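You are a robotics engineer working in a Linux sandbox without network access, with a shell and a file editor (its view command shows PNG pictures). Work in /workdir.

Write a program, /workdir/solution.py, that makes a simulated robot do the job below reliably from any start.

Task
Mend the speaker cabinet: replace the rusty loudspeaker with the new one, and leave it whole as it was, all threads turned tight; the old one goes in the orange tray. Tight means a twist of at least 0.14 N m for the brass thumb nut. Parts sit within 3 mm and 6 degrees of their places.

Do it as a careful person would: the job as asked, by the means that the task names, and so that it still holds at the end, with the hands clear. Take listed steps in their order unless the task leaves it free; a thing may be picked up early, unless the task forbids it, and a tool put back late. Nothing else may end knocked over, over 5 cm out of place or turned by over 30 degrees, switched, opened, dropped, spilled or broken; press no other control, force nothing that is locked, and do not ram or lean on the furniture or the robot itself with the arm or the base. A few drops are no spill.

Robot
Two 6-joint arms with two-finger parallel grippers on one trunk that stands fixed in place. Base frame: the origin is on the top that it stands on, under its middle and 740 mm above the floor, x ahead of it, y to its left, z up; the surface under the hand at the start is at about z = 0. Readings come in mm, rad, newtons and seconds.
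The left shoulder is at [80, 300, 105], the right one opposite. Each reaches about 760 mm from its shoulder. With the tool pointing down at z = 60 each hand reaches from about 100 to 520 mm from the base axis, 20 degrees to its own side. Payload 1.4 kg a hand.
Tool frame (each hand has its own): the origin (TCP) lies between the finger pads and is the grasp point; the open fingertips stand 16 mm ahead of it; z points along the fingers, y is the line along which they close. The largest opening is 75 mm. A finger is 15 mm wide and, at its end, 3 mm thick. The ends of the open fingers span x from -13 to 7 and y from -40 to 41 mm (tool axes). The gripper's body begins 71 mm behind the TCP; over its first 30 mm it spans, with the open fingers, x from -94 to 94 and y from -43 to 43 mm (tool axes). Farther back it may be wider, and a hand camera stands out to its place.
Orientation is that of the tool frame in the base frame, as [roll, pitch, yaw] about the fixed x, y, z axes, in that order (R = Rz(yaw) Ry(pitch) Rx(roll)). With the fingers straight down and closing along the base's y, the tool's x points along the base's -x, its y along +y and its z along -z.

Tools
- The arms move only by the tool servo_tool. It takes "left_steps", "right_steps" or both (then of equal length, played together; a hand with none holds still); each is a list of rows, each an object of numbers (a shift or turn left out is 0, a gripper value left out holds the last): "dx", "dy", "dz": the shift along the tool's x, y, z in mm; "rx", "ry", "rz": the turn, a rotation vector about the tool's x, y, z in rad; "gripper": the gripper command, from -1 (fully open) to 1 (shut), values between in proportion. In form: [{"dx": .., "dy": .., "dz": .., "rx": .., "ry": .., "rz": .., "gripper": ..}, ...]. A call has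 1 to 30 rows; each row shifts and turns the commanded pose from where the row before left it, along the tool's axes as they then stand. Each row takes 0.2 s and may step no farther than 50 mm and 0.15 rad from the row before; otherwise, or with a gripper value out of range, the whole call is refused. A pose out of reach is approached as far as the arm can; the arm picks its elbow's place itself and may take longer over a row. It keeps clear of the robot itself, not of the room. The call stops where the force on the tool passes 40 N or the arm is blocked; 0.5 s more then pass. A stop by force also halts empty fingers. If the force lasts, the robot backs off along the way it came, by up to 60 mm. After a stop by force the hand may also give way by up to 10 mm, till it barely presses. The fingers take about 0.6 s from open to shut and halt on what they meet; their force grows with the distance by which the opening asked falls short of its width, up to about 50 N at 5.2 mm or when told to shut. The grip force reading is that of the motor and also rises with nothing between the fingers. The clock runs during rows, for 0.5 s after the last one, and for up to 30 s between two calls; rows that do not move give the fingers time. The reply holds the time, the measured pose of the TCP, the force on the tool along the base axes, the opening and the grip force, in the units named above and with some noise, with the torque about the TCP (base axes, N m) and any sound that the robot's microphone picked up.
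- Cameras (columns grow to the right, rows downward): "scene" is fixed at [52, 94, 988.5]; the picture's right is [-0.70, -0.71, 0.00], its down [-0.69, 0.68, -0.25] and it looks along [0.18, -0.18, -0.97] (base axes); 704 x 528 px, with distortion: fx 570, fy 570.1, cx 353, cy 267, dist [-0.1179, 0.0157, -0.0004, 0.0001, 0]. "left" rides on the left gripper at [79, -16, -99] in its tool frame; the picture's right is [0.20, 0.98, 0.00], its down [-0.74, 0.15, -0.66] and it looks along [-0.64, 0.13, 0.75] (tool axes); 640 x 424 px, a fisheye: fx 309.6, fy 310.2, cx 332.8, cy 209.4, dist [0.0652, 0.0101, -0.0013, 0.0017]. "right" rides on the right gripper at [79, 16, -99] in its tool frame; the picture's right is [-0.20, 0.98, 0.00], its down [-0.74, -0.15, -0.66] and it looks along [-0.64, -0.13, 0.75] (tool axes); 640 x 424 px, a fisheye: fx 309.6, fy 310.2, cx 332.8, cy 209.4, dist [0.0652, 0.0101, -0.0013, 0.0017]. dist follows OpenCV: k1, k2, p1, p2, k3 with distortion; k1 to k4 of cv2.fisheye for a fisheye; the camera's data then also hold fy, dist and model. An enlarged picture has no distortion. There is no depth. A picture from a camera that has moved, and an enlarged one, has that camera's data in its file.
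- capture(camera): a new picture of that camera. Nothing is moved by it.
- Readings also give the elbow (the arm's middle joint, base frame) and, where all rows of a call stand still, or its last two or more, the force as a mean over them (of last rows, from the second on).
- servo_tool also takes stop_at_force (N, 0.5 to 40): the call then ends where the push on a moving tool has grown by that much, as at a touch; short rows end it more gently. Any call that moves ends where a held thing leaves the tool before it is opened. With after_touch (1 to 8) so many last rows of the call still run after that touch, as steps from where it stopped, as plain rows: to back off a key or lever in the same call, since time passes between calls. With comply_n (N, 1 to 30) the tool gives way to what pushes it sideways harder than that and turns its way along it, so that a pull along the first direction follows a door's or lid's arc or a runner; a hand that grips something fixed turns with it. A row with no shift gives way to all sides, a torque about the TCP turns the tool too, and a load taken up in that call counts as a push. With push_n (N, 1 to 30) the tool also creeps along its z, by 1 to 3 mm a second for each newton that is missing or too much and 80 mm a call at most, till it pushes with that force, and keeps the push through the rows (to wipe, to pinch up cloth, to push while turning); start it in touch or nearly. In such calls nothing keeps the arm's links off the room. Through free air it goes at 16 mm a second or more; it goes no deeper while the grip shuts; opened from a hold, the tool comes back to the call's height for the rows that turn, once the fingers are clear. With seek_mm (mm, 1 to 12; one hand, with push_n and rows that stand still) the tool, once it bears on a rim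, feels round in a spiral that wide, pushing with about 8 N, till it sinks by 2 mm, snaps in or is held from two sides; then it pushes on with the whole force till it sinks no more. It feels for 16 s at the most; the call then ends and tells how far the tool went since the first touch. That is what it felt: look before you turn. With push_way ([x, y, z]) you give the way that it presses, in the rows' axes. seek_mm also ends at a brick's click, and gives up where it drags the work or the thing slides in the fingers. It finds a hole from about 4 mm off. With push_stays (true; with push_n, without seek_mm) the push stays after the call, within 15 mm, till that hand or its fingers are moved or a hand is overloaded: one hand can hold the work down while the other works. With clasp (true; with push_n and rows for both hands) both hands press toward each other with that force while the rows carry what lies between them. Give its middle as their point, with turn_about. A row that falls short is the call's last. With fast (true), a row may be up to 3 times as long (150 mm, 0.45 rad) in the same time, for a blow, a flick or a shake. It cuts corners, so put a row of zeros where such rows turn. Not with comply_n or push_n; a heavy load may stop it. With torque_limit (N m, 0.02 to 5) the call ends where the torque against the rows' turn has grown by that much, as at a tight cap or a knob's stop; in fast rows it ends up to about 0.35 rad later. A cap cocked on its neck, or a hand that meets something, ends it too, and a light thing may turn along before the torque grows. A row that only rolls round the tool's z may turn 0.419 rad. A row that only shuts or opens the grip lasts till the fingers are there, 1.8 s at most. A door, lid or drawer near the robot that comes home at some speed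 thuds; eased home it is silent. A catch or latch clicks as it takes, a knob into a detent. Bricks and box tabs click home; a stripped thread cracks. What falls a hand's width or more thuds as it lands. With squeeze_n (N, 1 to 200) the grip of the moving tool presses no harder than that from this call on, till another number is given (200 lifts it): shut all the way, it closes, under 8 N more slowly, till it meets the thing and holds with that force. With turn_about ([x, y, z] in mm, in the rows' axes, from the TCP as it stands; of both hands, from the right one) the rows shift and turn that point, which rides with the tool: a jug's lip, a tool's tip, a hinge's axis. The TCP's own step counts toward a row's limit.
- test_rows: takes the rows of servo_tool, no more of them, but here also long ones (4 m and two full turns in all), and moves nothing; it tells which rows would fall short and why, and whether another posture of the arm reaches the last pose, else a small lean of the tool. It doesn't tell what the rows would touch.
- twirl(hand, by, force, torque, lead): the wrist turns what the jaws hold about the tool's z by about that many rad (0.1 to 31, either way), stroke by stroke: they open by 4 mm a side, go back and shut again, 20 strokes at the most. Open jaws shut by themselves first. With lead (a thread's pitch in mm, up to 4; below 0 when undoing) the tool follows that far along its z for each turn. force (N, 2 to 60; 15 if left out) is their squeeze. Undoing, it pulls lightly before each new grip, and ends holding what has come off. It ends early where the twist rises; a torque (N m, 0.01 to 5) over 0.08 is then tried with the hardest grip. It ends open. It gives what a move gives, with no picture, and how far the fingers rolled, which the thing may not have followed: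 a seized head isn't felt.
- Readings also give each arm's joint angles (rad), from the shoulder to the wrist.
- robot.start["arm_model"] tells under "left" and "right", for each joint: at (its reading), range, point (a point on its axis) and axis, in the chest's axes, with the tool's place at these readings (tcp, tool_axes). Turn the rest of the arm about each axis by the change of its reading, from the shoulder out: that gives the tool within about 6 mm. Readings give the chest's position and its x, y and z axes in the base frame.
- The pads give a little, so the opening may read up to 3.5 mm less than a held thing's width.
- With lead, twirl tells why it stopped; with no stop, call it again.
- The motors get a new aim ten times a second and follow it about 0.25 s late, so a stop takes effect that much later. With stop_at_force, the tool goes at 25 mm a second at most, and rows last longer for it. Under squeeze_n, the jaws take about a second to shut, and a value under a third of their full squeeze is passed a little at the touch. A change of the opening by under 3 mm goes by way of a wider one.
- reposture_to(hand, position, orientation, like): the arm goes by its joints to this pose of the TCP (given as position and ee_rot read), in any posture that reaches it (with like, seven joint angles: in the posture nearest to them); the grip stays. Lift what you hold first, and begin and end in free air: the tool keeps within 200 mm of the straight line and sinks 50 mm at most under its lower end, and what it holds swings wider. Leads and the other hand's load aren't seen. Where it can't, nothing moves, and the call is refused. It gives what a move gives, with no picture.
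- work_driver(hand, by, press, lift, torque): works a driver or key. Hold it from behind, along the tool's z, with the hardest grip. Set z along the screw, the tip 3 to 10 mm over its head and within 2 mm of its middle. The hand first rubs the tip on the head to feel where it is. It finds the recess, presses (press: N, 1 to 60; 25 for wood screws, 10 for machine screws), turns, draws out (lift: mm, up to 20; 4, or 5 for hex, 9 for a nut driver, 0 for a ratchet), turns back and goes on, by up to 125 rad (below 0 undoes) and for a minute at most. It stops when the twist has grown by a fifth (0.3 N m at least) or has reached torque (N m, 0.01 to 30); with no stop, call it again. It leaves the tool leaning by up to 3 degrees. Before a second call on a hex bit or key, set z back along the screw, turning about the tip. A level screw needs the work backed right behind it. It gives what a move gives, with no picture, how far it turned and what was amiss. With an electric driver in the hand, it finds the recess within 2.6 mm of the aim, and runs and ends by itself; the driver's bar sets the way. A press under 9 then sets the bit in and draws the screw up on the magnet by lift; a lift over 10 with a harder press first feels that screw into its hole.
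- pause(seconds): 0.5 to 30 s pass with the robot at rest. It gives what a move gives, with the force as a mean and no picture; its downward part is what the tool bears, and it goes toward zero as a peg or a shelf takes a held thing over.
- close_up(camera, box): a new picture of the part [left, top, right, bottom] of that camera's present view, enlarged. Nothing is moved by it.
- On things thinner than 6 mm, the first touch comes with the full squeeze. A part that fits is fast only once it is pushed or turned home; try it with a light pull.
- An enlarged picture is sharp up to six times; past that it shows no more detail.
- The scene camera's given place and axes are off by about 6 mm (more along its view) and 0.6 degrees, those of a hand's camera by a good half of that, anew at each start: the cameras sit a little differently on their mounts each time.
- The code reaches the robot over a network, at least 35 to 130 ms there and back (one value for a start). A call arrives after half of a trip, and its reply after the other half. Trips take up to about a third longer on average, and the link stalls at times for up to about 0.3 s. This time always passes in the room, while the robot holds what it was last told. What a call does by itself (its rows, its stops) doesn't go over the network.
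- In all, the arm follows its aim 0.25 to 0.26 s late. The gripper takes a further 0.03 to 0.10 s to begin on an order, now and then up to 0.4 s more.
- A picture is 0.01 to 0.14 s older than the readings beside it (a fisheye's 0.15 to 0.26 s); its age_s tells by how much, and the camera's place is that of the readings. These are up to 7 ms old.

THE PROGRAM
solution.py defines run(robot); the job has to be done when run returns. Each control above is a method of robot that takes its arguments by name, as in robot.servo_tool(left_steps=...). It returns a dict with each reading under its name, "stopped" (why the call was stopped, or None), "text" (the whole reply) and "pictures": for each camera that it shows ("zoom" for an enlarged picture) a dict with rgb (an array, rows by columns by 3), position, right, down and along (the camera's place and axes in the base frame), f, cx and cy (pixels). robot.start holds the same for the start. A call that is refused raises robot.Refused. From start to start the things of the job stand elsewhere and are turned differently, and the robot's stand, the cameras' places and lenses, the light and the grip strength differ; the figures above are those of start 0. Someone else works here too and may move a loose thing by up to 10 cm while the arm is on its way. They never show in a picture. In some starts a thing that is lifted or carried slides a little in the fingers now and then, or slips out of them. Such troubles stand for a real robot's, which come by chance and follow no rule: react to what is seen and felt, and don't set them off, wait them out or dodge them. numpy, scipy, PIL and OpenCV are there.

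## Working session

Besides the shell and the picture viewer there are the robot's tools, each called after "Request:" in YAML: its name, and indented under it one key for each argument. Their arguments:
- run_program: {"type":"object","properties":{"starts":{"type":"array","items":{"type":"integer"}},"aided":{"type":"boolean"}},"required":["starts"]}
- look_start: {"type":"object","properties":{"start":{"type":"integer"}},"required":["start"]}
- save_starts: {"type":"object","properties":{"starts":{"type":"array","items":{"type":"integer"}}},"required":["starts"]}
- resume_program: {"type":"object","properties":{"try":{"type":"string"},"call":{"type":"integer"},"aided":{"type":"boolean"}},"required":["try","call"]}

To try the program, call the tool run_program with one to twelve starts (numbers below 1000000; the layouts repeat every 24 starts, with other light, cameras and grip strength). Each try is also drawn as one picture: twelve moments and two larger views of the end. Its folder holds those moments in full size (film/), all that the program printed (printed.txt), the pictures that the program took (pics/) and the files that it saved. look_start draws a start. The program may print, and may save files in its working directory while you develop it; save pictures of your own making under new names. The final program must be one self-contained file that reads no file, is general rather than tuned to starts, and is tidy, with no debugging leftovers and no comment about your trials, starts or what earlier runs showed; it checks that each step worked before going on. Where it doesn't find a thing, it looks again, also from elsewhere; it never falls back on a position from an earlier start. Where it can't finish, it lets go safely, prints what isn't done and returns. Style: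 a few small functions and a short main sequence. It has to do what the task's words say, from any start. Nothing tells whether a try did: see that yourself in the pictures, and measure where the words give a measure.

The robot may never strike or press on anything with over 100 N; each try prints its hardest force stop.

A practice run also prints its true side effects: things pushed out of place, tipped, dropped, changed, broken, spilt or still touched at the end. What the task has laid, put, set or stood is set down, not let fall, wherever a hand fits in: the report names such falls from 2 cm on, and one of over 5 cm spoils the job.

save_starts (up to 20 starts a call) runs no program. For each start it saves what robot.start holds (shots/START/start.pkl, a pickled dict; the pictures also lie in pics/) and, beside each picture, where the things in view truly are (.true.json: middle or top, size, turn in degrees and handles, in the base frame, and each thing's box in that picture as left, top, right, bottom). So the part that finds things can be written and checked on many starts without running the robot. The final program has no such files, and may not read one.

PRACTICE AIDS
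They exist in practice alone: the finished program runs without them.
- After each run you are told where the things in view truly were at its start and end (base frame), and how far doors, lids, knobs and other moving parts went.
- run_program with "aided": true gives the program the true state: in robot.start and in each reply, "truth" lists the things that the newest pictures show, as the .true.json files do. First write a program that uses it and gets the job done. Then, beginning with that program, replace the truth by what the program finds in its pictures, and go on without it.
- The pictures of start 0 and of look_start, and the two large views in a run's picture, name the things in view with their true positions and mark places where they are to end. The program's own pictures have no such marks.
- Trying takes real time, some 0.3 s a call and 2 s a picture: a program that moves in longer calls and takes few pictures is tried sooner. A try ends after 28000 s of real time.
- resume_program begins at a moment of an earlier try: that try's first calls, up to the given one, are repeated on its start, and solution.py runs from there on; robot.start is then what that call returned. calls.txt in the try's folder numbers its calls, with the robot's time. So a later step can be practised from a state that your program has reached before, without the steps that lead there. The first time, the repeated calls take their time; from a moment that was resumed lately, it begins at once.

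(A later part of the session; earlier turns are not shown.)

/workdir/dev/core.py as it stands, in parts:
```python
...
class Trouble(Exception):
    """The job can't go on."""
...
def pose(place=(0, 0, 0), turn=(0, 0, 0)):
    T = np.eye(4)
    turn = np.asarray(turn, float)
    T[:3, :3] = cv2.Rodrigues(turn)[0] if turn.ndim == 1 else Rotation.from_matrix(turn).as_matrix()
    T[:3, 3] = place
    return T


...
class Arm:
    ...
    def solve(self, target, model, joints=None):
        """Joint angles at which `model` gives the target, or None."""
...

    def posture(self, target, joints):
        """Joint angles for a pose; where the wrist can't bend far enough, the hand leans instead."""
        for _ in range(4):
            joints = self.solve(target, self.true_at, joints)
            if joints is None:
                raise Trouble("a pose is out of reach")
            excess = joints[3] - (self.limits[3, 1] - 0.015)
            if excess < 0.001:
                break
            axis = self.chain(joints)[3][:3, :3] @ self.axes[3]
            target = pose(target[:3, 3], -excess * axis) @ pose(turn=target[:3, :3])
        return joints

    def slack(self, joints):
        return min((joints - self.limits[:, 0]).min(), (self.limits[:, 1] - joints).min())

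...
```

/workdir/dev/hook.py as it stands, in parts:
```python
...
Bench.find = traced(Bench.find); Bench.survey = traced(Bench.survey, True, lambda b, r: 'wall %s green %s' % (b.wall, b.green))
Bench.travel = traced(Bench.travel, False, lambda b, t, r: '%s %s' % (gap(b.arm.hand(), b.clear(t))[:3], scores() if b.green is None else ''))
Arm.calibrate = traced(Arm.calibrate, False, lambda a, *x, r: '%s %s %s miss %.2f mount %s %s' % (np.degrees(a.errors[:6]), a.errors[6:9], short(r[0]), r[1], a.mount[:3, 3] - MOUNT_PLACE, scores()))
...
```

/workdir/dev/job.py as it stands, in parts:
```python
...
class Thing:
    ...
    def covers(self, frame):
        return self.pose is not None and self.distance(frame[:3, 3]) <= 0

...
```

```bash
cd /workdir/dev && python3 - <<'EOF'
s=open('core.py').read()
a=s.index('    def posture('); b=s.index('    def slack(')
s=s[:a]+'''    def posture(self, target, joints):
        """Joint angles for a pose; where the wrist can't bend far enough, the hand leans outward instead."""
        bearing = self.bearing(target[:, 3])
        axis = np.array([np.sin(bearing), -np.cos(bearing), 0])
        for lean in np.arange(0, 0.7, 0.012):
            found = self.solve(pose(target[:3, 3], lean * axis) @ pose(turn=target[:3, :3]), self.true_at, joints)
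            if found is not None and found[3] < self.limits[3, 1] - 0.015 and found[2] > 0.45:
                return found
        raise Trouble("a pose is out of reach")

'''+s[b:]
open('core.py','w').write(s)
EOF
./mk core.py job.py hook.py
```

```text
(no output)
```

Request:
run_program:
  starts: [0]
  aided: true

```text
start 0: the program ran to its end; ended at 34 s after 24 calls; force stops 0; side effects: none; picture: runs/021_start0/film.png
truly, at the start (base frame, mm): speaker cabinet middle [289.0, -101.0, 36.0], turned -78.0 degrees; new loudspeaker middle [229.0, -344.0, 19.0], turned 179.0 degrees; clamp bar middle [289.0, -101.0, 53.0], turned -78.0 degrees; brass thumb nut middle [277.0, -42.0, 64.0], turned -78.0 degrees; brass thumb nut middle [301.0, -160.0, 64.0], turned -78.0 degrees; rusty loudspeaker middle [289.0, -101.0, 30.0], turned -78.0 degrees; orange tray top [285.0, 97.0, 4.0], turned -90.0 degrees; purple coil middle [412.0, 300.0, 36.0], turned -80.0 degrees; fuse plug middle [348.0, 300.0, 23.0], turned -90.0 degrees; green coil middle [476.0, 300.0, 36.0], turned -65.0 degrees; black fluted knob middle [412.0, 230.0, 30.0], turned -90.0 degrees; voltage plug middle [348.0, 230.0, 23.0], turned -90.0 degrees; coil block middle [350.0, 265.0, 10.0], turned -90.0 degrees; yellow coil middle [476.0, 230.0, 36.0], turned -110.0 degrees; dial bulb middle [284.0, 300.0, 27.0], turned -90.0 degrees; dial bulb middle [284.0, 230.0, 27.0], turned -90.0 degrees
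truly, at the end (base frame, mm): speaker cabinet middle [289.0, -101.0, 36.0], turned -78.0 degrees; new loudspeaker middle [229.0, -344.0, 19.0], turned 179.0 degrees; clamp bar middle [289.0, -101.0, 53.0], turned -78.0 degrees; brass thumb nut middle [277.0, -42.0, 64.0], turned -78.0 degrees; brass thumb nut middle [301.0, -160.0, 64.0], turned -78.0 degrees; rusty loudspeaker middle [289.0, -101.0, 30.0], turned -78.0 degrees; orange tray top [285.0, 97.0, 4.0], turned -90.0 degrees; purple coil middle [412.0, 300.0, 36.0], turned -80.0 degrees; fuse plug middle [348.0, 300.0, 23.0], turned -90.0 degrees; green coil middle [476.0, 300.0, 36.0], turned -65.0 degrees; black fluted knob middle [412.0, 230.0, 30.0], turned -90.0 degrees; voltage plug middle [348.0, 230.0, 23.0], turned -90.0 degrees; coil block middle [350.0, 265.0, 10.0], turned -90.0 degrees; yellow coil middle [476.0, 230.0, 36.0], turned -110.0 degrees; dial bulb middle [284.0, 300.0, 27.0], turned -90.0 degrees; dial bulb middle [284.0, 230.0, 27.0], turned -90.0 degrees
n (_spot.__wrapped__ if quiet else _spot)(self, thing, view, *a)
           ~~~~~~~~~~~~~~~~~~~~~~~~~~~~~~~~~~~~~~~^^^^^^^^^^^^^^^^^^^^^^^
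  File "solution.py", line 1093, in g
    try: r = f(*a, **k)
             ~^^^^^^^^^
  File "solution.py", line 610, in spot
    rest = self.rest(thing, last)
  File "solution.py", line 629, in rest
    levels = [self.floor(frame)] + [BAR_SEAT, NUT_SEAT, THREAD_END] * self.cabinet.covers(frame)
                                   ~~~~~~~~~~~~~~~~~~~~~~~~~~~~~~~~~^~~~~~~~~~~~~~~~~~~~~~~~~~~~
TypeError: can't multiply sequence by non-int of type 'numpy.bool'
```

```bash
cd /workdir/runs; d=$(ls -d 021*); cut -c1-230 $d/trace.txt | head -90
```

```text
   0.0    0  ===== survey
   0.0    0  > survey
   2.5    1   < travel [ 250.  -330.   160.   157.1] = None [-1.6  0.6  0.6] []
   5.2    4   < travel [ 200.  -230.   165.  -151.4] = None [-0.4 -0.8 -1.1] []
   7.5    7   < travel [ 290.  -250.   155.  -174.3] = None [ 3.5  0.1 -0. ] []
  11.3   10   < travel [ 247.3 -151.2  150.  -162. ] = None [-2.9  -0.54  0.3 ] [0.97, 0.97, 0.54, 0.97, 0.97, 0.54, 0.23, 0.97, 0.53, 0.94, 0.6, 0.56]
  14.2   12   < travel [ 247.3  -71.2  155.  -121.9] = None [1.5  1.96 0.5 ] [0.81, 0.49, 0.81, 0.81, 0.34, 0.81, 0.81, 0.49, 0.81, 0.54, 0.54, 0.54]
  16.8   14   < travel [277.3 -81.2 115.  -93.2] = None [-0.3  -2.94 -0.9 ] [0.86, 0.54, 0.86, 0.86, 0.34, 0.86, 0.86, 0.86, 0.86]
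  19.7   16   < travel [ 277.3 -131.2  115.   -58.9] = None [-1.4   0.96  1.4 ] [0.84, 0.84, 0.84, 0.84, 0.84, 0.84, 0.84, 0.84, 0.84]
  25.4   18   < travel [ 277.3 -111.2  115.   157.9] = None [-0.   -0.14 -1.4 ] [0.88, 0.88, 0.88, 0.88, 0.88, 0.88, 0.88, 0.88, 0.88]
  29.1   20   < travel [ 297.3 -141.2  110.  -139.1] = None [ 0.6  -0.34 -0.1 ] [0.9, 0.9, 0.9, 0.9, 0.9, 0.9, 0.9, 0.9, 0.9]
  29.1   21   < calibrate  [ 288.5 -105.5    0.3  -72.8] =  [-0.02 -0.39  0.25 -0.36 -1.35  4.12] [-0.02 -7.51 -5.44] [ 288.  -103.2    0.   -77.2] miss 0.51 mount [ 6.83  1.2  -1.21] [0.83, 0.83, 0.83, 0.83, 0.83, 0.83, 0.83, 0.8
  29.1   21   > find new
  34.3   23    < travel [ 260.  -358.3  150.   163.7] = None [-2.37  1.16  0.86] 
  34.3   24    ! spot can't multiply sequence by non-int of type 'numpy.bool'
  34.3   24   ! find can't multiply sequence by non-int of type 'numpy.bool'
  34.3   24  ! survey can't multiply sequence by non-int of type 'numpy.bool'
  34.3   24  Traceback (most recent call last):
  File "solution.py", line 1167, in run
    try: _run(Spy(robot))
         ~~~~^^^^^^^^^^^^
  File "solution.py", line 1067, in run
    persist(bench, *steps[0][1:])
    ~~~~~~~^^^^^^^^^^^^^^^^^^^^^^
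  File "solution.py", line 1156, in persist
    return _persist(bench, step, *a)
  File "solution.py", line 1040, in persist
    return step(bench, *args)
  File "solution.py", line 1093, in g
    try: r = f(*a, **k)
             ~^^^^^^^^^
  File "solution.py", line 748, in survey
    self.find(self.new)
    ~~~~~~~~~^^^^^^^^^^
  File "solution.py", line 1093, in g
    try: r = f(*a, **k)
             ~^^^^^^^^^
  File "solution.py", line 661, in find
    if self.spot(thing, view, 260 if thing.pose is None else 150):
       ~~~~~~~~~^^^^^^^^^^^^^^^^^^^^^^^^^^^^^^^^^^^^^^^^^^^^^^^^^
  File "solution.py", line 1162, in spot
    return (_spot.__wrapped__ if quiet else _spot)(self, thing, view, *a)
           ~~~~~~~~~~~~~~~~~~~~~~~~~~~~~~~~~~~~~~~^^^^^^^^^^^^^^^^^^^^^^^
  File "solution.py", line 1093, in g
    try: r = f(*a, **k)
             ~^^^^^^^^^
  File "solution.py", line 610, in spot
    rest = self.rest(thing, last)
  File "solution.py", line 629, in rest
    levels = [self.floor(frame)] + [BAR_SEAT, NUT_SEAT, THREAD_END] * self.cabinet.covers(frame)
                                   ~~~~~~~~~~~~~~~~~~~~~~~~~~~~~~~~~^~~~~~~~~~~~~~~~~~~~~~~~~~~~
TypeError: can't multiply sequence by non-int of type 'numpy.bool'

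  34.3   24  end fmax 3.6959437225152656 real 33 cpu 4
```

```bash
cd /workdir/dev && sed -i 's/return self.pose is not None and self.distance(frame\[:3, 3\]) <= 0/return self.pose is not None and bool(self.distance(frame[:3, 3]) <= 0)/' job.py && sed -i "s/'%s %s' % (gap(b.arm.hand(), b.clear(t))\[:3\], scores() if b.green is None else '')/'%s %s' % (gap(b.arm.hand(), b.clear(t))[:3], max(scores(), default='') if b.green is None else '')/" hook.py && ./mk core.py job.py hook.py
```

```text
(no output)
```

Request:
run_program:
  starts: [0]
  aided: true

```text
start 0: the program ran to its end; ended at 987 s after 782 calls; force stops 0; side effects: none; picture: runs/022_start0/film.png
truly, at the start (base frame, mm): speaker cabinet middle [289.0, -101.0, 36.0], turned -78.0 degrees; new loudspeaker middle [229.0, -344.0, 19.0], turned 179.0 degrees; clamp bar middle [289.0, -101.0, 53.0], turned -78.0 degrees; brass thumb nut middle [277.0, -42.0, 64.0], turned -78.0 degrees; brass thumb nut middle [301.0, -160.0, 64.0], turned -78.0 degrees; rusty loudspeaker middle [289.0, -101.0, 30.0], turned -78.0 degrees; orange tray top [285.0, 97.0, 4.0], turned -90.0 degrees; purple coil middle [412.0, 300.0, 36.0], turned -80.0 degrees; fuse plug middle [348.0, 300.0, 23.0], turned -90.0 degrees; green coil middle [476.0, 300.0, 36.0], turned -65.0 degrees; black fluted knob middle [412.0, 230.0, 30.0], turned -90.0 degrees; voltage plug middle [348.0, 230.0, 23.0], turned -90.0 degrees; coil block middle [350.0, 265.0, 10.0], turned -90.0 degrees; yellow coil middle [476.0, 230.0, 36.0], turned -110.0 degrees; dial bulb middle [284.0, 300.0, 27.0], turned -90.0 degrees; dial bulb middle [284.0, 230.0, 27.0], turned -90.0 degrees
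truly, at the end (base frame, mm): speaker cabinet middle [289.0, -101.0, 36.0], turned -78.0 degrees; new loudspeaker middle [289.0, -101.0, 30.0], turned -137.0 degrees; clamp bar middle [289.0, -101.0, 53.0], turned -79.0 degrees; brass thumb nut middle [277.0, -43.0, 64.0], turned -89.0 degrees; brass thumb nut middle [302.0, -160.0, 64.0], turned 121.0 degrees; rusty loudspeaker middle [286.0, 97.0, 23.0], turned 45.0 degrees; orange tray top [285.0, 97.0, 4.0], turned -90.0 degrees; purple coil middle [412.0, 300.0, 36.0], turned -80.0 degrees; fuse plug middle [348.0, 300.0, 23.0], turned -90.0 degrees; green coil middle [476.0, 300.0, 36.0], turned -65.0 degrees; black fluted knob middle [412.0, 230.0, 30.0], turned -90.0 degrees; voltage plug middle [348.0, 230.0, 23.0], turned -90.0 degrees; coil block middle [350.0, 265.0, 10.0], turned -90.0 degrees; yellow coil middle [476.0, 230.0, 36.0], turned -110.0 degrees; dial bulb middle [284.0, 300.0, 27.0], turned -90.0 degrees; dial bulb middle [284.0, 230.0, 27.0], turned -90.0 degrees
Starting over: the tray isn't where it was
```

```bash
cd /workdir/runs; d=$(ls -d 022*); wc -l $d/trace.txt; grep -v "< travel\|< stroke" $d/trace.txt | sed 's/  */ /g' | cut -c1-200 | head -90
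```

```text
421 022_start0/trace.txt
 0.0 0 ===== survey
 0.0 0 > survey
 30.0 21 < calibrate [ 288.3 -105.3 0.5 -72.8] = [-0.02 -0.45 0.18 -0.33 -1.26 4.13] [-0.32 -7.46 -5.61] [ 288.2 -103.2 0. -77.2] miss 0.71 mount [ 6.84 1.21 -1.2 ] [0.84, 0.84, 0.84, 0.84, 0.84, 0.84
 30.0 21 > find new
 35.3 24 < spot new 260 = True [0.08, 0.88, 0.86] [ 228.6 -347.9 1.3 -28.1] true [229.0, -344.0, 19.0] 179.0 tilt 0
 35.3 24 > find tray
 38.0 27 < spot tray 260 = False [0.0, 1.0, 0.53, 1.0] None 
 39.8 29 < spot tray 260 = False [0.0, 0.93, 0.75, 0.34] None 
 42.5 31 < spot cabinet 0 = True [0.76] [ 287.5 -104.8 -1.8 -77.1] true [289.0, -101.0, 36.0] -78.0 tilt 0
 42.5 31 < spot tray 260 = False [0.08, 0.67, 0.36, 0.68, 0.59] None 
 45.1 33 < spot cabinet 0 = True [0.84] [ 288.8 -103. -0.2 -77.4] true [289.0, -101.0, 36.0] -78.0 tilt 0
 45.1 33 < spot tray 260 = True [0.05, 0.67, 0.69, 0.74, 0.75] [298. 111.6 0.1 0.8] 
 45.1 33 < survey = None wall -444.0 green [0.17 0.09]
 45.1 33 ===== take_off nut -60.0
 45.1 33 > find nut
 48.7 36 < spot cabinet 0 = True [0.83] [ 289.2 -103.3 0.1 -77.4] true [289.0, -101.0, 36.0] -78.0 tilt 0
 48.7 36 < spot nut 150 = True [0.7] [276.2 -44.7 58. -77.4] true [277.0, -42.0, 64.0] -78.0 tilt 0
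 54.5 40 < spot cabinet = True [0.92] [ 288.3 -103.7 0. -77.5] true [289.0, -101.0, 36.0] -78.0 tilt 0
 54.5 40 < line_up cabinet [ -60. 0. 97.4 -133.1] 1.5 = None [-0.05 -0.56 -1.26 0.12 -0.23 0.02]
 57.3 43 < take_nut nut -60.0 -1.4 50 = 57.98 [0.93, 0.79] [-60.28 -0.25 75.21] [ 288.7 -103.3 0. -77.5] true [276.0, -43.0, 64.0] -78.0 tilt 0
 66.0 49 < take_nut nut -60.0 -1.4 30 = 58.14 [0.91, 0.8] [-60.4 0.11 76.54] [ 287.8 -103.1 0.2 -77.6] true [276.0, -42.0, 65.0] 80.0 tilt 0
 74.8 55 < take_nut nut -60.0 -1.4 30 = 58.48 [0.92, 0.78] [-60.02 0.23 77.5 ] [ 287.8 -103. 0.2 -77.9] true [277.0, -42.0, 65.0] -121.0 tilt 0
 83.5 61 < take_nut nut -60.0 -1.4 30 = 58.85 [0.92, 0.73] [-60.11 -0.15 76.95] [ 288. -103.1 0.3 -77.8] true [277.0, -42.0, 65.0] 38.0 tilt 0
 91.1 66 < take_nut nut -60.0 -1.4 50 = 59.14 [0.9, 0.81] [-60.7 -0.73 77.43] [ 288.2 -103.2 0.5 -77.8] true [277.0, -42.0, 66.0] -162.0 tilt 0
 102.0 74 < take_nut nut -60.0 -1.4 30 = 59.42 [0.9, 0.78] [-60.15 0.56 76.35] [ 288.1 -103.3 0.1 -77.6] true [277.0, -42.0, 66.0] -2.0 tilt 0
 111.5 81 < take_nut nut -60.0 -1.4 30 = 60.03 [0.91, 0.78] [-60.26 -0.75 78.27] [ 288.4 -102.9 0.6 -77.6] true [277.0, -42.0, 66.0] 157.0 tilt 0
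 119.3 86 < take_nut nut -60.0 -1.4 30 = 60.07 [0.91, 0.74] [-60.61 -0.57 78.3 ] [ 288.2 -103.1 0.4 -77.6] true [277.0, -42.0, 67.0] -43.0 tilt 0
 127.8 92 < take_nut nut -60.0 -1.4 50 = 60.79 [0.91, 0.8] [-60.56 -0.2 78.36] [ 288. -103.2 0.3 -77.7] true [277.0, -42.0, 67.0] 117.0 tilt 0
 136.8 98 < take_nut nut -60.0 -1.4 30 = 61.4 [0.91, 0.79] [-61.33 -1.06 79.2 ] [ 288.2 -103.1 0.2 -77.6] true [277.0, -42.0, 68.0] -84.0 tilt 0
 145.7 104 < take_nut nut -60.0 -1.4 30 = 61.3 [0.91, 0.78] [-60.17 -0.22 79.67] [ 288.4 -103. 0.2 -77.8] true [277.0, -42.0, 68.0] 76.0 tilt 0
 153.6 109 < take_nut nut -60.0 -1.4 30 = 61.92 [0.91, 0.7] [-60.08 -0.15 78.5 ] [ 288.3 -103.1 0.5 -77.6] true [277.0, -42.0, 68.0] -124.0 tilt 0
 162.0 115 < take_nut nut -60.0 -1.4 50 = 63.06 [0.88, 0.8] [-60.46 -0.26 81.21] [ 288.7 -103.4 0.3 -77.6] true [277.0, -42.0, 69.0] 35.0 tilt 0
 171.7 122 < take_nut nut -60.0 -1.4 30 = 62.44 [0.9, 0.78] [-60.26 -0.44 80.18] [ 288.4 -103. 0.1 -77.8] true [277.0, -42.0, 69.0] -166.0 tilt 0
 180.4 128 < take_nut nut -60.0 -1.4 30 = 63.27 [0.89, 0.8] [-60.57 -1.22 80.44] [ 287.9 -102.5 0.2 -77.9] true [276.0, -43.0, 69.0] -5.0 tilt 0
 189.4 134 < take_nut nut -60.0 -1.4 30 = 63.39 [0.88, 0.75] [-61.1 -0.62 81.1 ] [ 288.1 -103.1 0.3 -77.8] true [277.0, -42.0, 70.0] 155.0 tilt 0
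 197.9 140 < take_nut nut -60.0 -1.4 50 = 63.17 [0.91, 0.79] [-60.3 0.01 80.92] [ 288.6 -103. 0.5 -77.7] true [277.0, -42.0, 69.0] -45.0 tilt 0
 209.4 149 < take_nut nut -60.0 -1.4 30 = 63.63 [0.91, 0.73] [-60. -0.44 80.96] [ 288.3 -103. 0.4 -77.8] true [277.0, -43.0, 69.0] 118.0 tilt 0
 217.4 154 < take_nut nut -60.0 -1.4 30 = 63.38 [0.91, 0.84] [-60.05 0.85 82.61] [ 287.9 -103.2 0.4 -77.6] true [277.0, -42.0, 69.0] -80.0 tilt 0
 221.4 156 < parking nut = Place[ 168. -132. 0. -77.6] 
 221.4 156 > find nut
 226.2 159 < spot cabinet 0 = True [0.85] [ 289.6 -103.7 0.3 -77.5] true [289.0, -101.0, 36.0] -78.0 tilt 0
 226.2 159 < spot nut 150 = True [0.82] [273.7 -47.1 67.6 -77.5] true [277.0, -43.0, 69.0] 80.0 tilt 0
 226.2 159 < choose_grasp nut Place[ 168. -132. 0. -77.6] = [ 0. -0. 17.5 -67.5] lean 0.00 room 25
 226.2 159 > pick nut [ 0. -0. 17.5 -67.5]
 230.2 162 < spot nut = True [0.8] [275.5 -46.1 64.5 -77.5] true [277.0, -43.0, 69.0] 80.0 tilt 0
 231.2 164 < spot nut = True [0.77] [275.6 -46.1 64.3 -77.5] true [277.0, -43.0, 69.0] 80.0 tilt 0
 231.2 164 < line_up nut [ 0. -0. 37.5 -67.5] 2 = None [ 0.13 0.25 0.21 0.13 0.04 -0.04]
 232.4 166 < spot nut = True [0.7] [274.5 -45.9 65.6 -77.5] true [277.0, -43.0, 69.0] 80.0 tilt 0
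 233.5 168 < spot nut = True [0.71] [271.4 -45.8 68.7 -77.5] true [277.0, -43.0, 69.0] 80.0 tilt 0
 234.5 170 < spot nut = True [0.63, 0.65, 0.89] [273.3 -45.4 66.6 -77.5] true [277.0, -43.0, 69.0] 80.0 tilt 0
 234.5 170 < line_up nut [ 0. -0. 17.5 -67.5] 1 = None [ 0.92 0.03 -0.62 -0.1 0.14 0.19]
 237.9 172 < pick nut [ 0. -0. 17.5 -67.5] = None F [-1.1, -1.5, -1.5] Mz 0.03 w 20.3 
 237.9 172 > put Place[ 168. -132. 0. -77.6]
 238.7 174 < check_hold = 4.95 [0.85] [-3.17 -0.01 22.42] tilt [0.06 0.01]
 241.2 177 < check_hold = 1.37 [0.82] [-2.2 0.14 21.47] tilt [-0.7 0.03]
 249.3 184 lower [-0.6 0.2 12.9]-0.2 [ 0.8 1.7 10.1]0.6 [-0.1 -0.4 6.4]-0.2 [0.5 0.6 2.8]-0.1 [ 0.3 -0.5 1.2]1.6 [-0.6 -0.4 0.4]14.5
 249.3 184 > let_go
 252.8 188 < spot nut = True [0.96] [ 167.2 -133.2 1.3 -77.2] true [168.0, -130.0, 7.0] 80.0 tilt 0
 252.8 188 ===== take_off nut 60.0
 252.8 188 > find nut
 257.3 191 < spot cabinet 0 = True [0.83] [ 287.8 -103.2 -0.7 -77.2] true [289.0, -101.0, 36.0] -78.0 tilt 0
 257.3 191 < spot nut 150 = True [0.86] [ 299.3 -162.7 60.7 -77.2] true [301.0, -160.0, 64.0] -78.0 tilt 0
 263.1 195 < spot cabinet = True [0.88] [ 287.9 -103.6 -0.4 -77.6] true [289.0, -101.0, 36.0] -78.0 tilt 0
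 263.1 195 < line_up cabinet [ 60. 0. 100.9 -153.3] 1.5 = None [ 0.37 -0.33 -0.1 0.06 0.11 -0.24]
 269.3 202 < take_nut nut 60.0 -1.4 50 = 60.22 [0.89, 0.85] [60.57 -0.11 77.67] [ 287.6 -103.2 -0.8 -77.5] true [301.0, -160.0, 64.0] -78.0 tilt 0
 279.2 209 < take_nut nut 60.0 -1.4 30 = 59.44 [0.88, 0.79] [60.12 0.32 76.56] [ 288.1 -103.5 -0.6 -77.7] true [301.0, -160.0, 65.0] 83.0 tilt 0
 290.6 218 < take_nut nut 60.0 -1.4 30 = 59.91 [0.88, 0.76] [60.73 0.11 77.19] [ 287.7 -103.3 -0.3 -77.8] true [301.0, -160.0, 65.0] -118.0 tilt 0
 299.4 224 < take_nut nut 60.0 -1.4 30 = 60.15 [0.88, 0.79] [60.5 0.16 77.66] [ 287.4 -103. -0.6 -77.6] true [301.0, -160.0, 65.0] 41.0 tilt 0
 308.5 230 < take_nut nut 60.0 -1.4 50 = 60.6 [0.87, 0.82] [60.34 0.41 78.77] [ 287.7 -103.7 -0.6 -77.5] true [301.0, -160.0, 66.0] -158.0 tilt 0
 317.2 236 < take_nut nut 60.0 -1.4 30 = 61.12 [0.87, 0.78] [60.48 0.21 77.23] [ 288. -103.3 -0.5 -77.7] true [301.0, -160.0, 66.0] 2.0 tilt 0
 327.6 244 < take_nut nut 60.0 -1.4 30 = 61.22 [0.87, 0.78] [60.75 0.54 78.72] [ 288. -103.7 -0.7 -77.8] true [301.0, -160.0, 66.0] 160.0 tilt 0
 336.6 250 < take_nut nut 60.0 -1.4 30 = 62.05 [0.87, 0.77] [60.33 -0.23 78.83] [ 287.9 -103.4 -0.9 -77.6] true [301.0, -160.0, 67.0] -39.0 tilt 0
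 344.1 255 < take_nut nut 60.0 -1.4 50 = 61.99 [0.86, 0.75] [60.16 0.13 78.47] [ 288.3 -103.6 -0.4 -77.9] true [301.0, -160.0, 67.0] 121.0 tilt 0
 352.8 261 < take_nut nut 60.0 -1.4 30 = 62.39 [0.87, 0.77] [60.2 0.16 79.05] [ 288.2 -103.4 -0.3 -77.7] true [301.0, -160.0, 68.0] -81.0 tilt 0
 361.5 267 < take_nut nut 60.0 -1.4 30 = 62.65 [0.87, 0.78] [61.25 0.36 80.26] [ 287.9 -103.5 -0.7 -77.5] true [301.0, -160.0, 68.0] 80.0 tilt 0
 370.5 273 < take_nut nut 60.0 -1.4 30 = 63.18 [0.85, 0.78] [60.45 -0.48 80.1 ] [ 288.1 -103.5 -0.5 -77.9] true [301.0, -160.0, 68.0] -119.0 tilt 0
 379.2 279 < take_nut nut 60.0 -1.4 50 = 63.37 [0.86, 0.78] [61.2 0.12 81.2 ] [ 287.7 -103.1 -0.6 -77.6] true [301.0, -160.0, 69.0] 39.0 tilt 0
 387.3 284 < take_nut nut 60.0 -1.4 30 = 63.84 [0.86, 0.78] [60.29 0.1 81.03] [ 287.7 -103.6 -0.7 -77.6] true [301.0, -160.0, 69.0] -160.0 tilt 0
 396.2 290 < take_nut nut 60.0 -1.4 30 = 64.62 [0.85, 0.82] [59.85 -0.54 81.74] [ 287.7 -103.3 -0.5 -77.6] true [301.0, -160.0, 69.0] -3.0 tilt 0
 400.2 292 < parking nut = Place[156. -76. 0. -77.6] 
 400.2 292 > find nut
 405.1 295 < spot cabinet 0 = True [0.84] [ 288.9 -104.6 -0.4 -77.5] true [289.0, -101.0, 36.0] -78.0 tilt 0
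 405.1 295 < spot nut 150 = True [0.71] [ 299.6 -163.7 65.7 -77.5] true [301.0, -160.0, 69.0] 157.0 tilt 0
 405.1 295 < choose_grasp nut Place[156. -76. 0. -77.6] = [ 0. -0. 17.5 -67.5] lean 0.00 room 25
 405.1 295 > pick nut [ 0. -0. 17.5 -67.5]
 408.9 298 < spot nut = True [0.87] [ 299.4 -162.6 64. -77.5] true [301.0, -160.0, 69.0] 157.0 tilt 0
 409.9 300 < spot nut = True [0.84] [ 299.1 -162.1 64. -77.5] true [301.0, -160.0, 69.0] 157.0 tilt 0
 409.9 300 < line_up nut [ 0. -0. 37.5 -67.5] 2 = None [-1.35 0.32 0.4 0.13 -0.13 -0.05]
 411.1 302 < spot nut = True [0.8] [ 295.8 -162.9 69.1 -77.5] true [301.0, -160.0, 69.0] 157.0 tilt 0
 412.1 304 < spot nut = True [0.82] [ 297.6 -162.2 66.5 -77.5] true [301.0, -160.0, 69.0] 157.0 tilt 0
```

```bash
cd /workdir/runs; d=$(ls -d 022*); grep -v "< travel\|< stroke\|< take_nut\|> find\|> let_go\|> put\|> pick" $d/trace.txt | sed 's/  */ /g; s/ tilt 0$//; s/= None//; s/\.0\b//g' | cut -c1-215 | awk '$1>412' | head -130
```

```text
 412.1 304 < spot nut = True [0.82] [ 297.6 -162.2 66.5 -77.5] true [301, -160, 69] 157
 413.2 306 < spot nut = True [0.63, 0.62, 0.63, 0.33] [ 299.1 -162.6 64.7 -77.5] true [301, -160, 69] 157
 414.3 308 < spot nut = True [0.65, 0.66, 0.53] [ 299.9 -162.9 64. -77.5] true [301, -160, 69] 157
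 415.5 310 < spot nut = True [0.68] [ 300.5 -162.9 63.2 -77.5] true [301, -160, 69] 157
 415.5 310 < line_up nut [ 0. -0. 17.5 -67.5] 1  [-0.15 -0.04 -1.05 -0.19 -0.1 0.4 ]
 418.7 312 < pick nut [ 0. -0. 17.5 -67.5]  F [-0.5, 0.6, -1.7] Mz 0.02 w 20.6 
 419.6 314 < check_hold = 1.34 [0.75] [-1.18 -0.07 18.57] tilt [0.64 0.23]
 424.7 317 < check_hold = 0.51 [0.77] [-1.53 -0.12 18.93] tilt [0.97 0.22]
 431.9 323 lower [ 0.8 -0.7 11.9]0.3 [ 0.4 -0.6 8.1]1.4 [-0.3 1.3 4.9]1.3 [ 0.6 -0.3 2.5]1.2 [ 0.4 -0.3 0.2]10.9
 435.3 327 < spot nut = True [0.91] [157.6 -76.5 3.4 57.3] true [158, -75, 7] -68
 435.3 327 ===== park bar
 435.3 327 < parking bar = Place[ 348. -248. 0. 12.4] 
 442 330 < spot cabinet 0 = True [0.87] [ 289.1 -104.1 0. -77.5] true [289, -101, 36] -78
 442 330 < spot bar 150 = True [0.88] [ 288.7 -104.2 49.6 -77.5] true [289, -101, 54] -78
 442 330 < choose_grasp bar Place[ 348. -248. 0. 12.4] = [ -0. 0. 17.5 180. ] lean 0.00 room 21
 447.7 333 < spot bar = True [0.89] [ 287.5 -103.7 48.6 -77.3] true [289, -101, 54] -78
 448.9 335 < spot bar = True [0.87] [ 287.3 -103.5 48.1 -77.3] true [289, -101, 54] -78
 448.9 335 < line_up bar [ -0. 0. 33.5 180. ] 2  [-0.21 -0.18 -2.41 -0.15 0.26 0.05]
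 450.2 337 < spot bar = True [0.84] [ 287.6 -104. 47.7 -77.4] true [289, -101, 54] -78
 450.2 337 < line_up bar [ -0. 0. 17.5 180. ] 1  [ 0.11 -0.17 1.09 -0.07 -0.01 0.01]
 453.5 339 < pick bar [ -0. 0. 17.5 180. ]  F [-0.4, 0.4, -2] Mz 0.03 w 19.2 
 454.5 341 < check_hold = 1.32 [0.75] [-0.45 0. 15.11] tilt [-0.39 -0.01]
 460 344 < check_hold = 2.11 [0.79] [-0.95 -0.51 17.1 ] tilt [1.14 0. ]
 468.3 351 lower [ 0. 0.1 10.3]0.5 [0.2 0.2 8.6]0.4 [0.1 0.2 5. ]-0.2 [-0.7 0.3 2.2]1.4 [ 0.2 -0.3 -0.5]3.2 [-0. -0.3 -2.1]13
 471.6 355 < spot bar = True [0.85] [ 347.2 -249.3 -0.3 12.1] true [346, -246, 5] 11
 471.6 355 ===== bring rusty Place[0. 0. 4. 0.]
 476.3 358 < spot cabinet 0 = True [0.93] [ 288.6 -103.9 0.2 -77.4] true [289, -101, 36] -78
 476.3 358 < spot rusty 150 = True [0.88] [ 287.6 -104.5 12.9 -77.4] true [289, -101, 30] -78
 476.3 358 < choose_grasp rusty Place[0. 0. 4. 0.] = [ 1. -2.3 36.6 -67.5] lean 0.30 room 25
 480 361 < spot rusty = True [0.86] [ 288. -103.2 11.8 -77.4] true [289, -101, 30] -78
 481.1 363 < spot rusty = True [0.86] [ 288.4 -103.3 11.4 -77.4] true [289, -101, 30] -78
 481.1 363 < line_up rusty [ 1. -2.3 81.6 -67.5] 2  [-0.16 0.01 -2.44 -0.03 0.03 -0.08]
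 482.9 365 < spot rusty = True [0.68] [ 289.2 -103.7 11.2 -77.4] true [289, -101, 30] -78
 482.9 365 < line_up rusty [ 1. -2.3 36.6 -67.5] 1  [-0.13 0.59 0.43 -0.16 0.01 0.17]
 486.1 367 < pick rusty [ 1. -2.3 36.6 -67.5]  F [0.3, -0.2, -3.1] Mz 0.03 w 43 
 488 369 < check_hold = 0.85 [0.84] [ 7.32 -0.16 35.58] tilt [-16.21 0.32]
 491.3 371 < spot tray = False [0.46] [298. 111.6 0.1 0.8] true [285, 97, 13] -90
 491.3 371 ! put the tray isn't where it was
 492.4 373 < check_hold = 0.14 [0.83] [ 7.3 -0.13 35.72] tilt [-16.16 0.34]
 493.8 375 < spot tray = True [0.49, 1] [283.6 95. 2.6 90.3] true [285, 97, 13] -90
 497.9 377 < check_hold = 0.18 [0.79] [ 7.32 -0.12 35.54] tilt [-16.14 0.41]
 498.9 379 < spot tray = True [1] [283.1 95.3 1.9 90.6] true [285, 97, 13] -90
 498.9 379 < line_up tray [ -1. -2.8 115.2 -113. ] 2  [-0.94 0.11 -2.27 -5.87 3.31 0.33]
 501.2 381 < spot tray = True [0.99] [282.4 95.7 1.5 90.9] true [285, 97, 13] -90
 501.2 381 < line_up tray [ -1. -2.8 50.2 -113. ] 2.5  [-0.26 -0.24 -1.68 0.04 -0.22 0.07]
 506.6 386 lower [-0. 0.1 8.2]-1.9 [-0.5 -0.1 3.8]-2 [-0.9 -0.2 2.4]-0.5 [-0.5 0.1 1.8]2.1 [-0.2 -0.2 0.1]7.9
 506.6 387 < spot tray = True [1] [281.3 96.2 1. 90.9] true [285, 97, 13] -90
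 510.8 391 < spot tray = True [1] [282. 96.3 2.4 90.9] true [285, 97, 13] -90
 510.8 392 < spot rusty = True [0.87] [282.2 95.9 6.4 45.8] true [286, 97, 23] 45
 510.8 392 ===== bring new Place[ 0. 0. 12.1 0. ]
 518.9 395 < spot new 150 = True [0.77] [ 229.8 -348.5 -0.5 -1.1] true [229, -344, 19] 179
 518.9 395 < choose_grasp new Place[ 0. 0. 12.1 0. ] = [ -0. 0. 37. 180.] lean 0.00 room 24
 522.1 398 < spot new = True [0.87] [ 228.9 -347.8 0.6 -1.3] true [229, -344, 19] 179
 523.4 400 < spot new = True [0.86] [ 229.6 -348. 0.4 -1.1] true [229, -344, 19] 179
 524.4 402 < spot new = True [0.87] [ 229.7 -347.3 0.9 -0.9] true [229, -344, 19] 179
 524.4 402 < line_up new [ -0. 0. 82. 180.] 2  [-0.02 0.69 0.3 -0.02 -0.08 -0.03]
 526.2 404 < spot new = True [0.71] [ 230.8 -346.8 -0.1 -0.7] true [229, -344, 19] 179
 527.2 406 < spot new = True [0.73] [ 230.8 -347.4 0.3 -0.5] true [229, -344, 19] 179
 527.2 406 < line_up new [ -0. 0. 37. 180.] 1  [0.69 0.06 0.78 0.08 0.09 0.05]
 531 408 < pick new [ -0. 0. 37. 180.]  F [-2.1, 1.2, -4.1] Mz 0 w 43 
 533.1 410 < check_hold = 1.04 [0.63] [-1.35 -0.06 36.97] tilt [ 0.86 -0.01]
 536.9 412 < spot cabinet = True [0.84] [ 287.4 -105.2 0.5 -77.5] true [289, -101, 36] -78
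 536.9 413 < check_hold = 0.65 [0.6] [-0.78 -0.04 36.64] tilt [0.51 0.04]
 538.1 415 < spot cabinet = True [0.85] [ 287.5 -104.7 0.8 -77.2] true [289, -101, 36] -78
 538.1 415 < line_up cabinet [ 0.2 -0.4 115.7 -60. ] 2  [ 0.86 0.17 0.15 0.29 -0.29 0.24]
 540.2 417 < spot cabinet = True [0.9] [ 288.2 -104.2 0.2 -77.5] true [289, -101, 36] -78
 541.2 419 < spot cabinet = True [0.92] [ 287.7 -103.4 0.5 -77.2] true [289, -101, 36] -78
 542.2 421 < spot cabinet = True [0.92] [ 287.6 -103.2 0.4 -77.1] true [289, -101, 36] -78
 543.2 423 < spot cabinet = True [0.94] [ 286.8 -103.3 0.6 -77.2] true [289, -101, 36] -78
 544.2 425 < spot cabinet = True [0.91] [ 286.8 -103.3 1. -77.2] true [289, -101, 36] -78
 545.2 427 < spot cabinet = True [0.91] [ 287.1 -103.7 0.8 -77.2] true [289, -101, 36] -78
 545.2 427 < line_up cabinet [ 0.2 -0.4 57.8 -60. ] 0.8  [-0.12 -0.04 0.56 -0.01 -0.01 -0.11]
 550.5 432 lower [-1.3 -0.8 6.3]-1.7 [0.1 0. 4.1]-0.9 [ 0.7 0.4 -1.6]2.6 [ 0.2 0.6 -1.6]7 [ 0.1 0.8 -2.9]16.7
 550.5 433 < spot cabinet = True [0.97] [ 287.3 -103.1 -0.9 -77.2] true [289, -101, 36] -78
 554.8 437 < spot cabinet = True [0.87] [ 287.1 -103.6 0.7 -77.1] true [289, -101, 36] -78
 554.8 438 < spot new = True [0.88] [ 286.6 -103.8 12.5 39. ] true [288, -102, 30] -137
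 554.8 438 ===== bring bar Place[ 0. 0. 49.3 0. ]
 558.8 441 < spot bar 150 = True [0.83] [ 345.1 -248. 1.3 12.2] true [346, -246, 5] 11
 558.8 441 < choose_grasp bar Place[ 0. 0. 49.3 0. ] = [ -0. 0. 17.5 180. ] lean 0.00 room 18
 561.9 444 < spot bar = True [0.82] [ 346.3 -247.8 -1.1 12.4] true [346, -246, 5] 11
 564.1 446 < spot bar = True [0.87] [ 347.6 -248.2 -1. 12.2] true [346, -246, 5] 11
 564.1 446 < line_up bar [ -0. 0. 33.5 180. ] 2  [ 0.23 -0.86 -1.31 -0.11 -0.14 -0.19]
 565.3 448 < spot bar = True [0.81] [ 347.9 -248.5 -1.1 12.1] true [346, -246, 5] 11
 565.3 448 < line_up bar [ -0. 0. 17.5 180. ] 1  [ 0.29 -0.57 -0.06 -0.11 -0.14 -0.26]
 568.8 450 < pick bar [ -0. 0. 17.5 180. ]  F [0.1, 1.3, -1.4] Mz 0.01 w 19.2 
 570.8 452 < check_hold = 1.29 [0.75] [-1.29 -0.4 16.99] tilt [0.69 0.15]
 576.3 454 < spot cabinet = True [0.98] [ 287.3 -102.4 -0.1 -77.4] true [289, -101, 36] -78
 576.3 455 < check_hold = 0.04 [0.71] [-1.33 -0.42 17.01] tilt [0.74 0.15]
 577.5 457 < spot cabinet = True [0.97] [ 287.1 -102.6 -0.5 -77.5] true [289, -101, 36] -78
 577.5 457 < line_up cabinet [ -1.1 0.4 96. -179.9] 2  [-0.7 -1. -1.33 -0.06 0.07 0.09]
 578.6 459 < spot cabinet = True [0.98] [ 287.3 -102.6 -0.2 -77.3] true [289, -101, 36] -78
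 579.6 461 < spot cabinet = True [0.98] [ 287.3 -102.9 -0. -77.4] true [289, -101, 36] -78
 580.6 463 < spot cabinet = True [0.99] [ 287.6 -103. -0.3 -77.4] true [289, -101, 36] -78
 581.7 465 < spot cabinet = True [0.98] [ 288.2 -103.6 -0.1 -77.6] true [289, -101, 36] -78
 582.7 467 < spot cabinet = True [0.98] [ 288.2 -103.9 -0.2 -77.5] true [289, -101, 36] -78
 582.7 467 < line_up cabinet [ -1.1 0.4 90.8 -179.9] 0.6  [ 0.31 -0.24 -0.78 -0.09 0.19 0.09]
 593.1 477 lower [-1.3 0.1 23.8]0.5 [-0.4 -0.7 18.2]-0.6 [ 0.4 -1.3 16.5]0.7 [-0.4 0.8 12.4]1.2 [-0.4 0.4 10.5]0.1 [ 0.5 -0. 7.7]1.1 [ 0.5 -0.5 3.8]-0.3 [-0.1 -0.2 1. ]-0.9 [-0.4 0.2 -0.6]3 [-0.4 0.3 -2.2]11.3
 593.1 478 < spot cabinet = True [0.98] [ 287.4 -102.6 -0.9 -77.3] true [289, -101, 36] -78
 596.7 482 < spot cabinet = True [0.92] [ 287.5 -103.1 0.1 -77.4] true [289, -101, 36] -78
 596.7 483 < spot bar = True [0.78] [ 287.4 -103.3 49.1 -77.8] true [289, -101, 54] -79
 596.7 483 ===== put_on nut -60
 603.5 486 < spot nut 150 = True [1] [ 168. -131.7 -1.9 -77.2] true [168, -130, 7] 80
 606 489 < spot nut 150 = True [0.99] [ 168.7 -132. -1.8 -77.2] true [168, -130, 7] 80
 606 489 < choose_grasp nut Place[-60. 0. 64.3 0. ] = [ 0. 0. 17.5 67.5] lean 0.00 room 15
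 612.2 492 < spot nut = True [0.96] [ 167. -131.9 -1.1 -77.2] true [168, -130, 7] 80
 614.4 494 < spot nut = True [1] [ 167. -131.3 -1.5 -77.2] true [168, -130, 7] 80
 614.4 494 < line_up nut [ 0. 0. 37.5 67.5] 2  [-0.04 0.82 -2.66 0.02 -0.31 -0.07]
 615.9 496 < spot nut = True [0.98] [ 167.6 -131.5 -0.3 -77.2] true [168, -130, 7] 80
 615.9 496 < line_up nut [ 0. 0. 17.5 67.5] 1  [ 0.07 0.38 1.74 0.06 0.08 -0.07]
 619.1 498 < pick nut [ 0. 0. 17.5 67.5]  F [1.3, -0.3, -3.1] Mz 0.04 w 20.6 
 621.2 500 < check_hold = 1.35 [0.82] [-1.25 -0.24 16.24] tilt [0.65 0.01]
 626.3 502 < spot cabinet = True [0.85] [ 288.1 -104.5 0.5 -77.6] true [289, -101, 36] -78
 626.3 503 < check_hold = 0.53 [0.83] [-0.92 -0.18 15.82] tilt [ 0.54 -0.02]
 627.5 505 < spot cabinet = True [0.85] [ 288.5 -103.8 0.7 -77.5] true [289, -101, 36] -78
 627.5 505 < line_up cabinet [-59.9 -0.8 94.8 -67.4] 2  [ 0.61 1.22 0.21 0.26 -0.26 0.22]
 628.5 507 < spot cabinet = True [0.86] [ 288.6 -104.1 0.6 -77.6] true [289, -101, 36] -78
 629.6 509 < spot cabinet = True [0.86] [ 288.6 -102.8 0.6 -77.2] true [289, -101, 36] -78
 630.7 511 < spot cabinet = True [0.86] [ 287.8 -103.5 0.9 -77.3] true [289, -101, 36] -78
 630.7 511 < line_up cabinet [-59.9 -0.8 89.6 -67.4] 0.5  [-0.28 -0.19 0.36 -0.2 0.03 0.03]
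 636.1 516 lower [0.2 0.5 7.2]0 [ 0.7 -0.4 2.6]-1.5 [0.5 0.3 1. ]1.4 [ 0.9 0.8 -2.7]7 [ 0.8 0.6 -3.2]11.5
 636.1 517 < spot cabinet = True [0.85] [ 287.8 -103.5 -0.2 -77.2] true [289, -101, 36] -78
 639.7 521 < spot cabinet = True [0.85] [ 288. -104.3 0.6 -77.5] true [289, -101, 36] -78
 639.7 522 < spot nut = True [0.78] [274.2 -46.6 65.4 147.6] true [277, -43, 69] -55
 645.9 526 < spot cabinet = True [0.87] [ 289.7 -103.7 1.3 -77.5] true [289, -101, 36] -78
 646.9 528 < spot cabinet = True [0.89] [ 289.8 -104.1 1.1 -77.6] true [289, -101, 36] -78
 646.9 528 < line_up cabinet [-60. 0. 104.4 27.4] 1.5  [-0.16 -0.29 -0.04 -0.25 0.19 -0.02]
 783.9 621 tighten [0.15, 0.23, 0.22, 0.23, 0.27, 0.26, 0.25, 0.4, 0.4]
 785.2 622 ===== put_on nut 60
 789.9 625 < spot nut 150 = True [0.96] [158.1 -76.2 -1.7 57.3] true [158, -75, 7] -68
 792.4 628 < spot nut 150 = True [1] [158.3 -76. -1.7 57.3] true [158, -75, 7] -68
```

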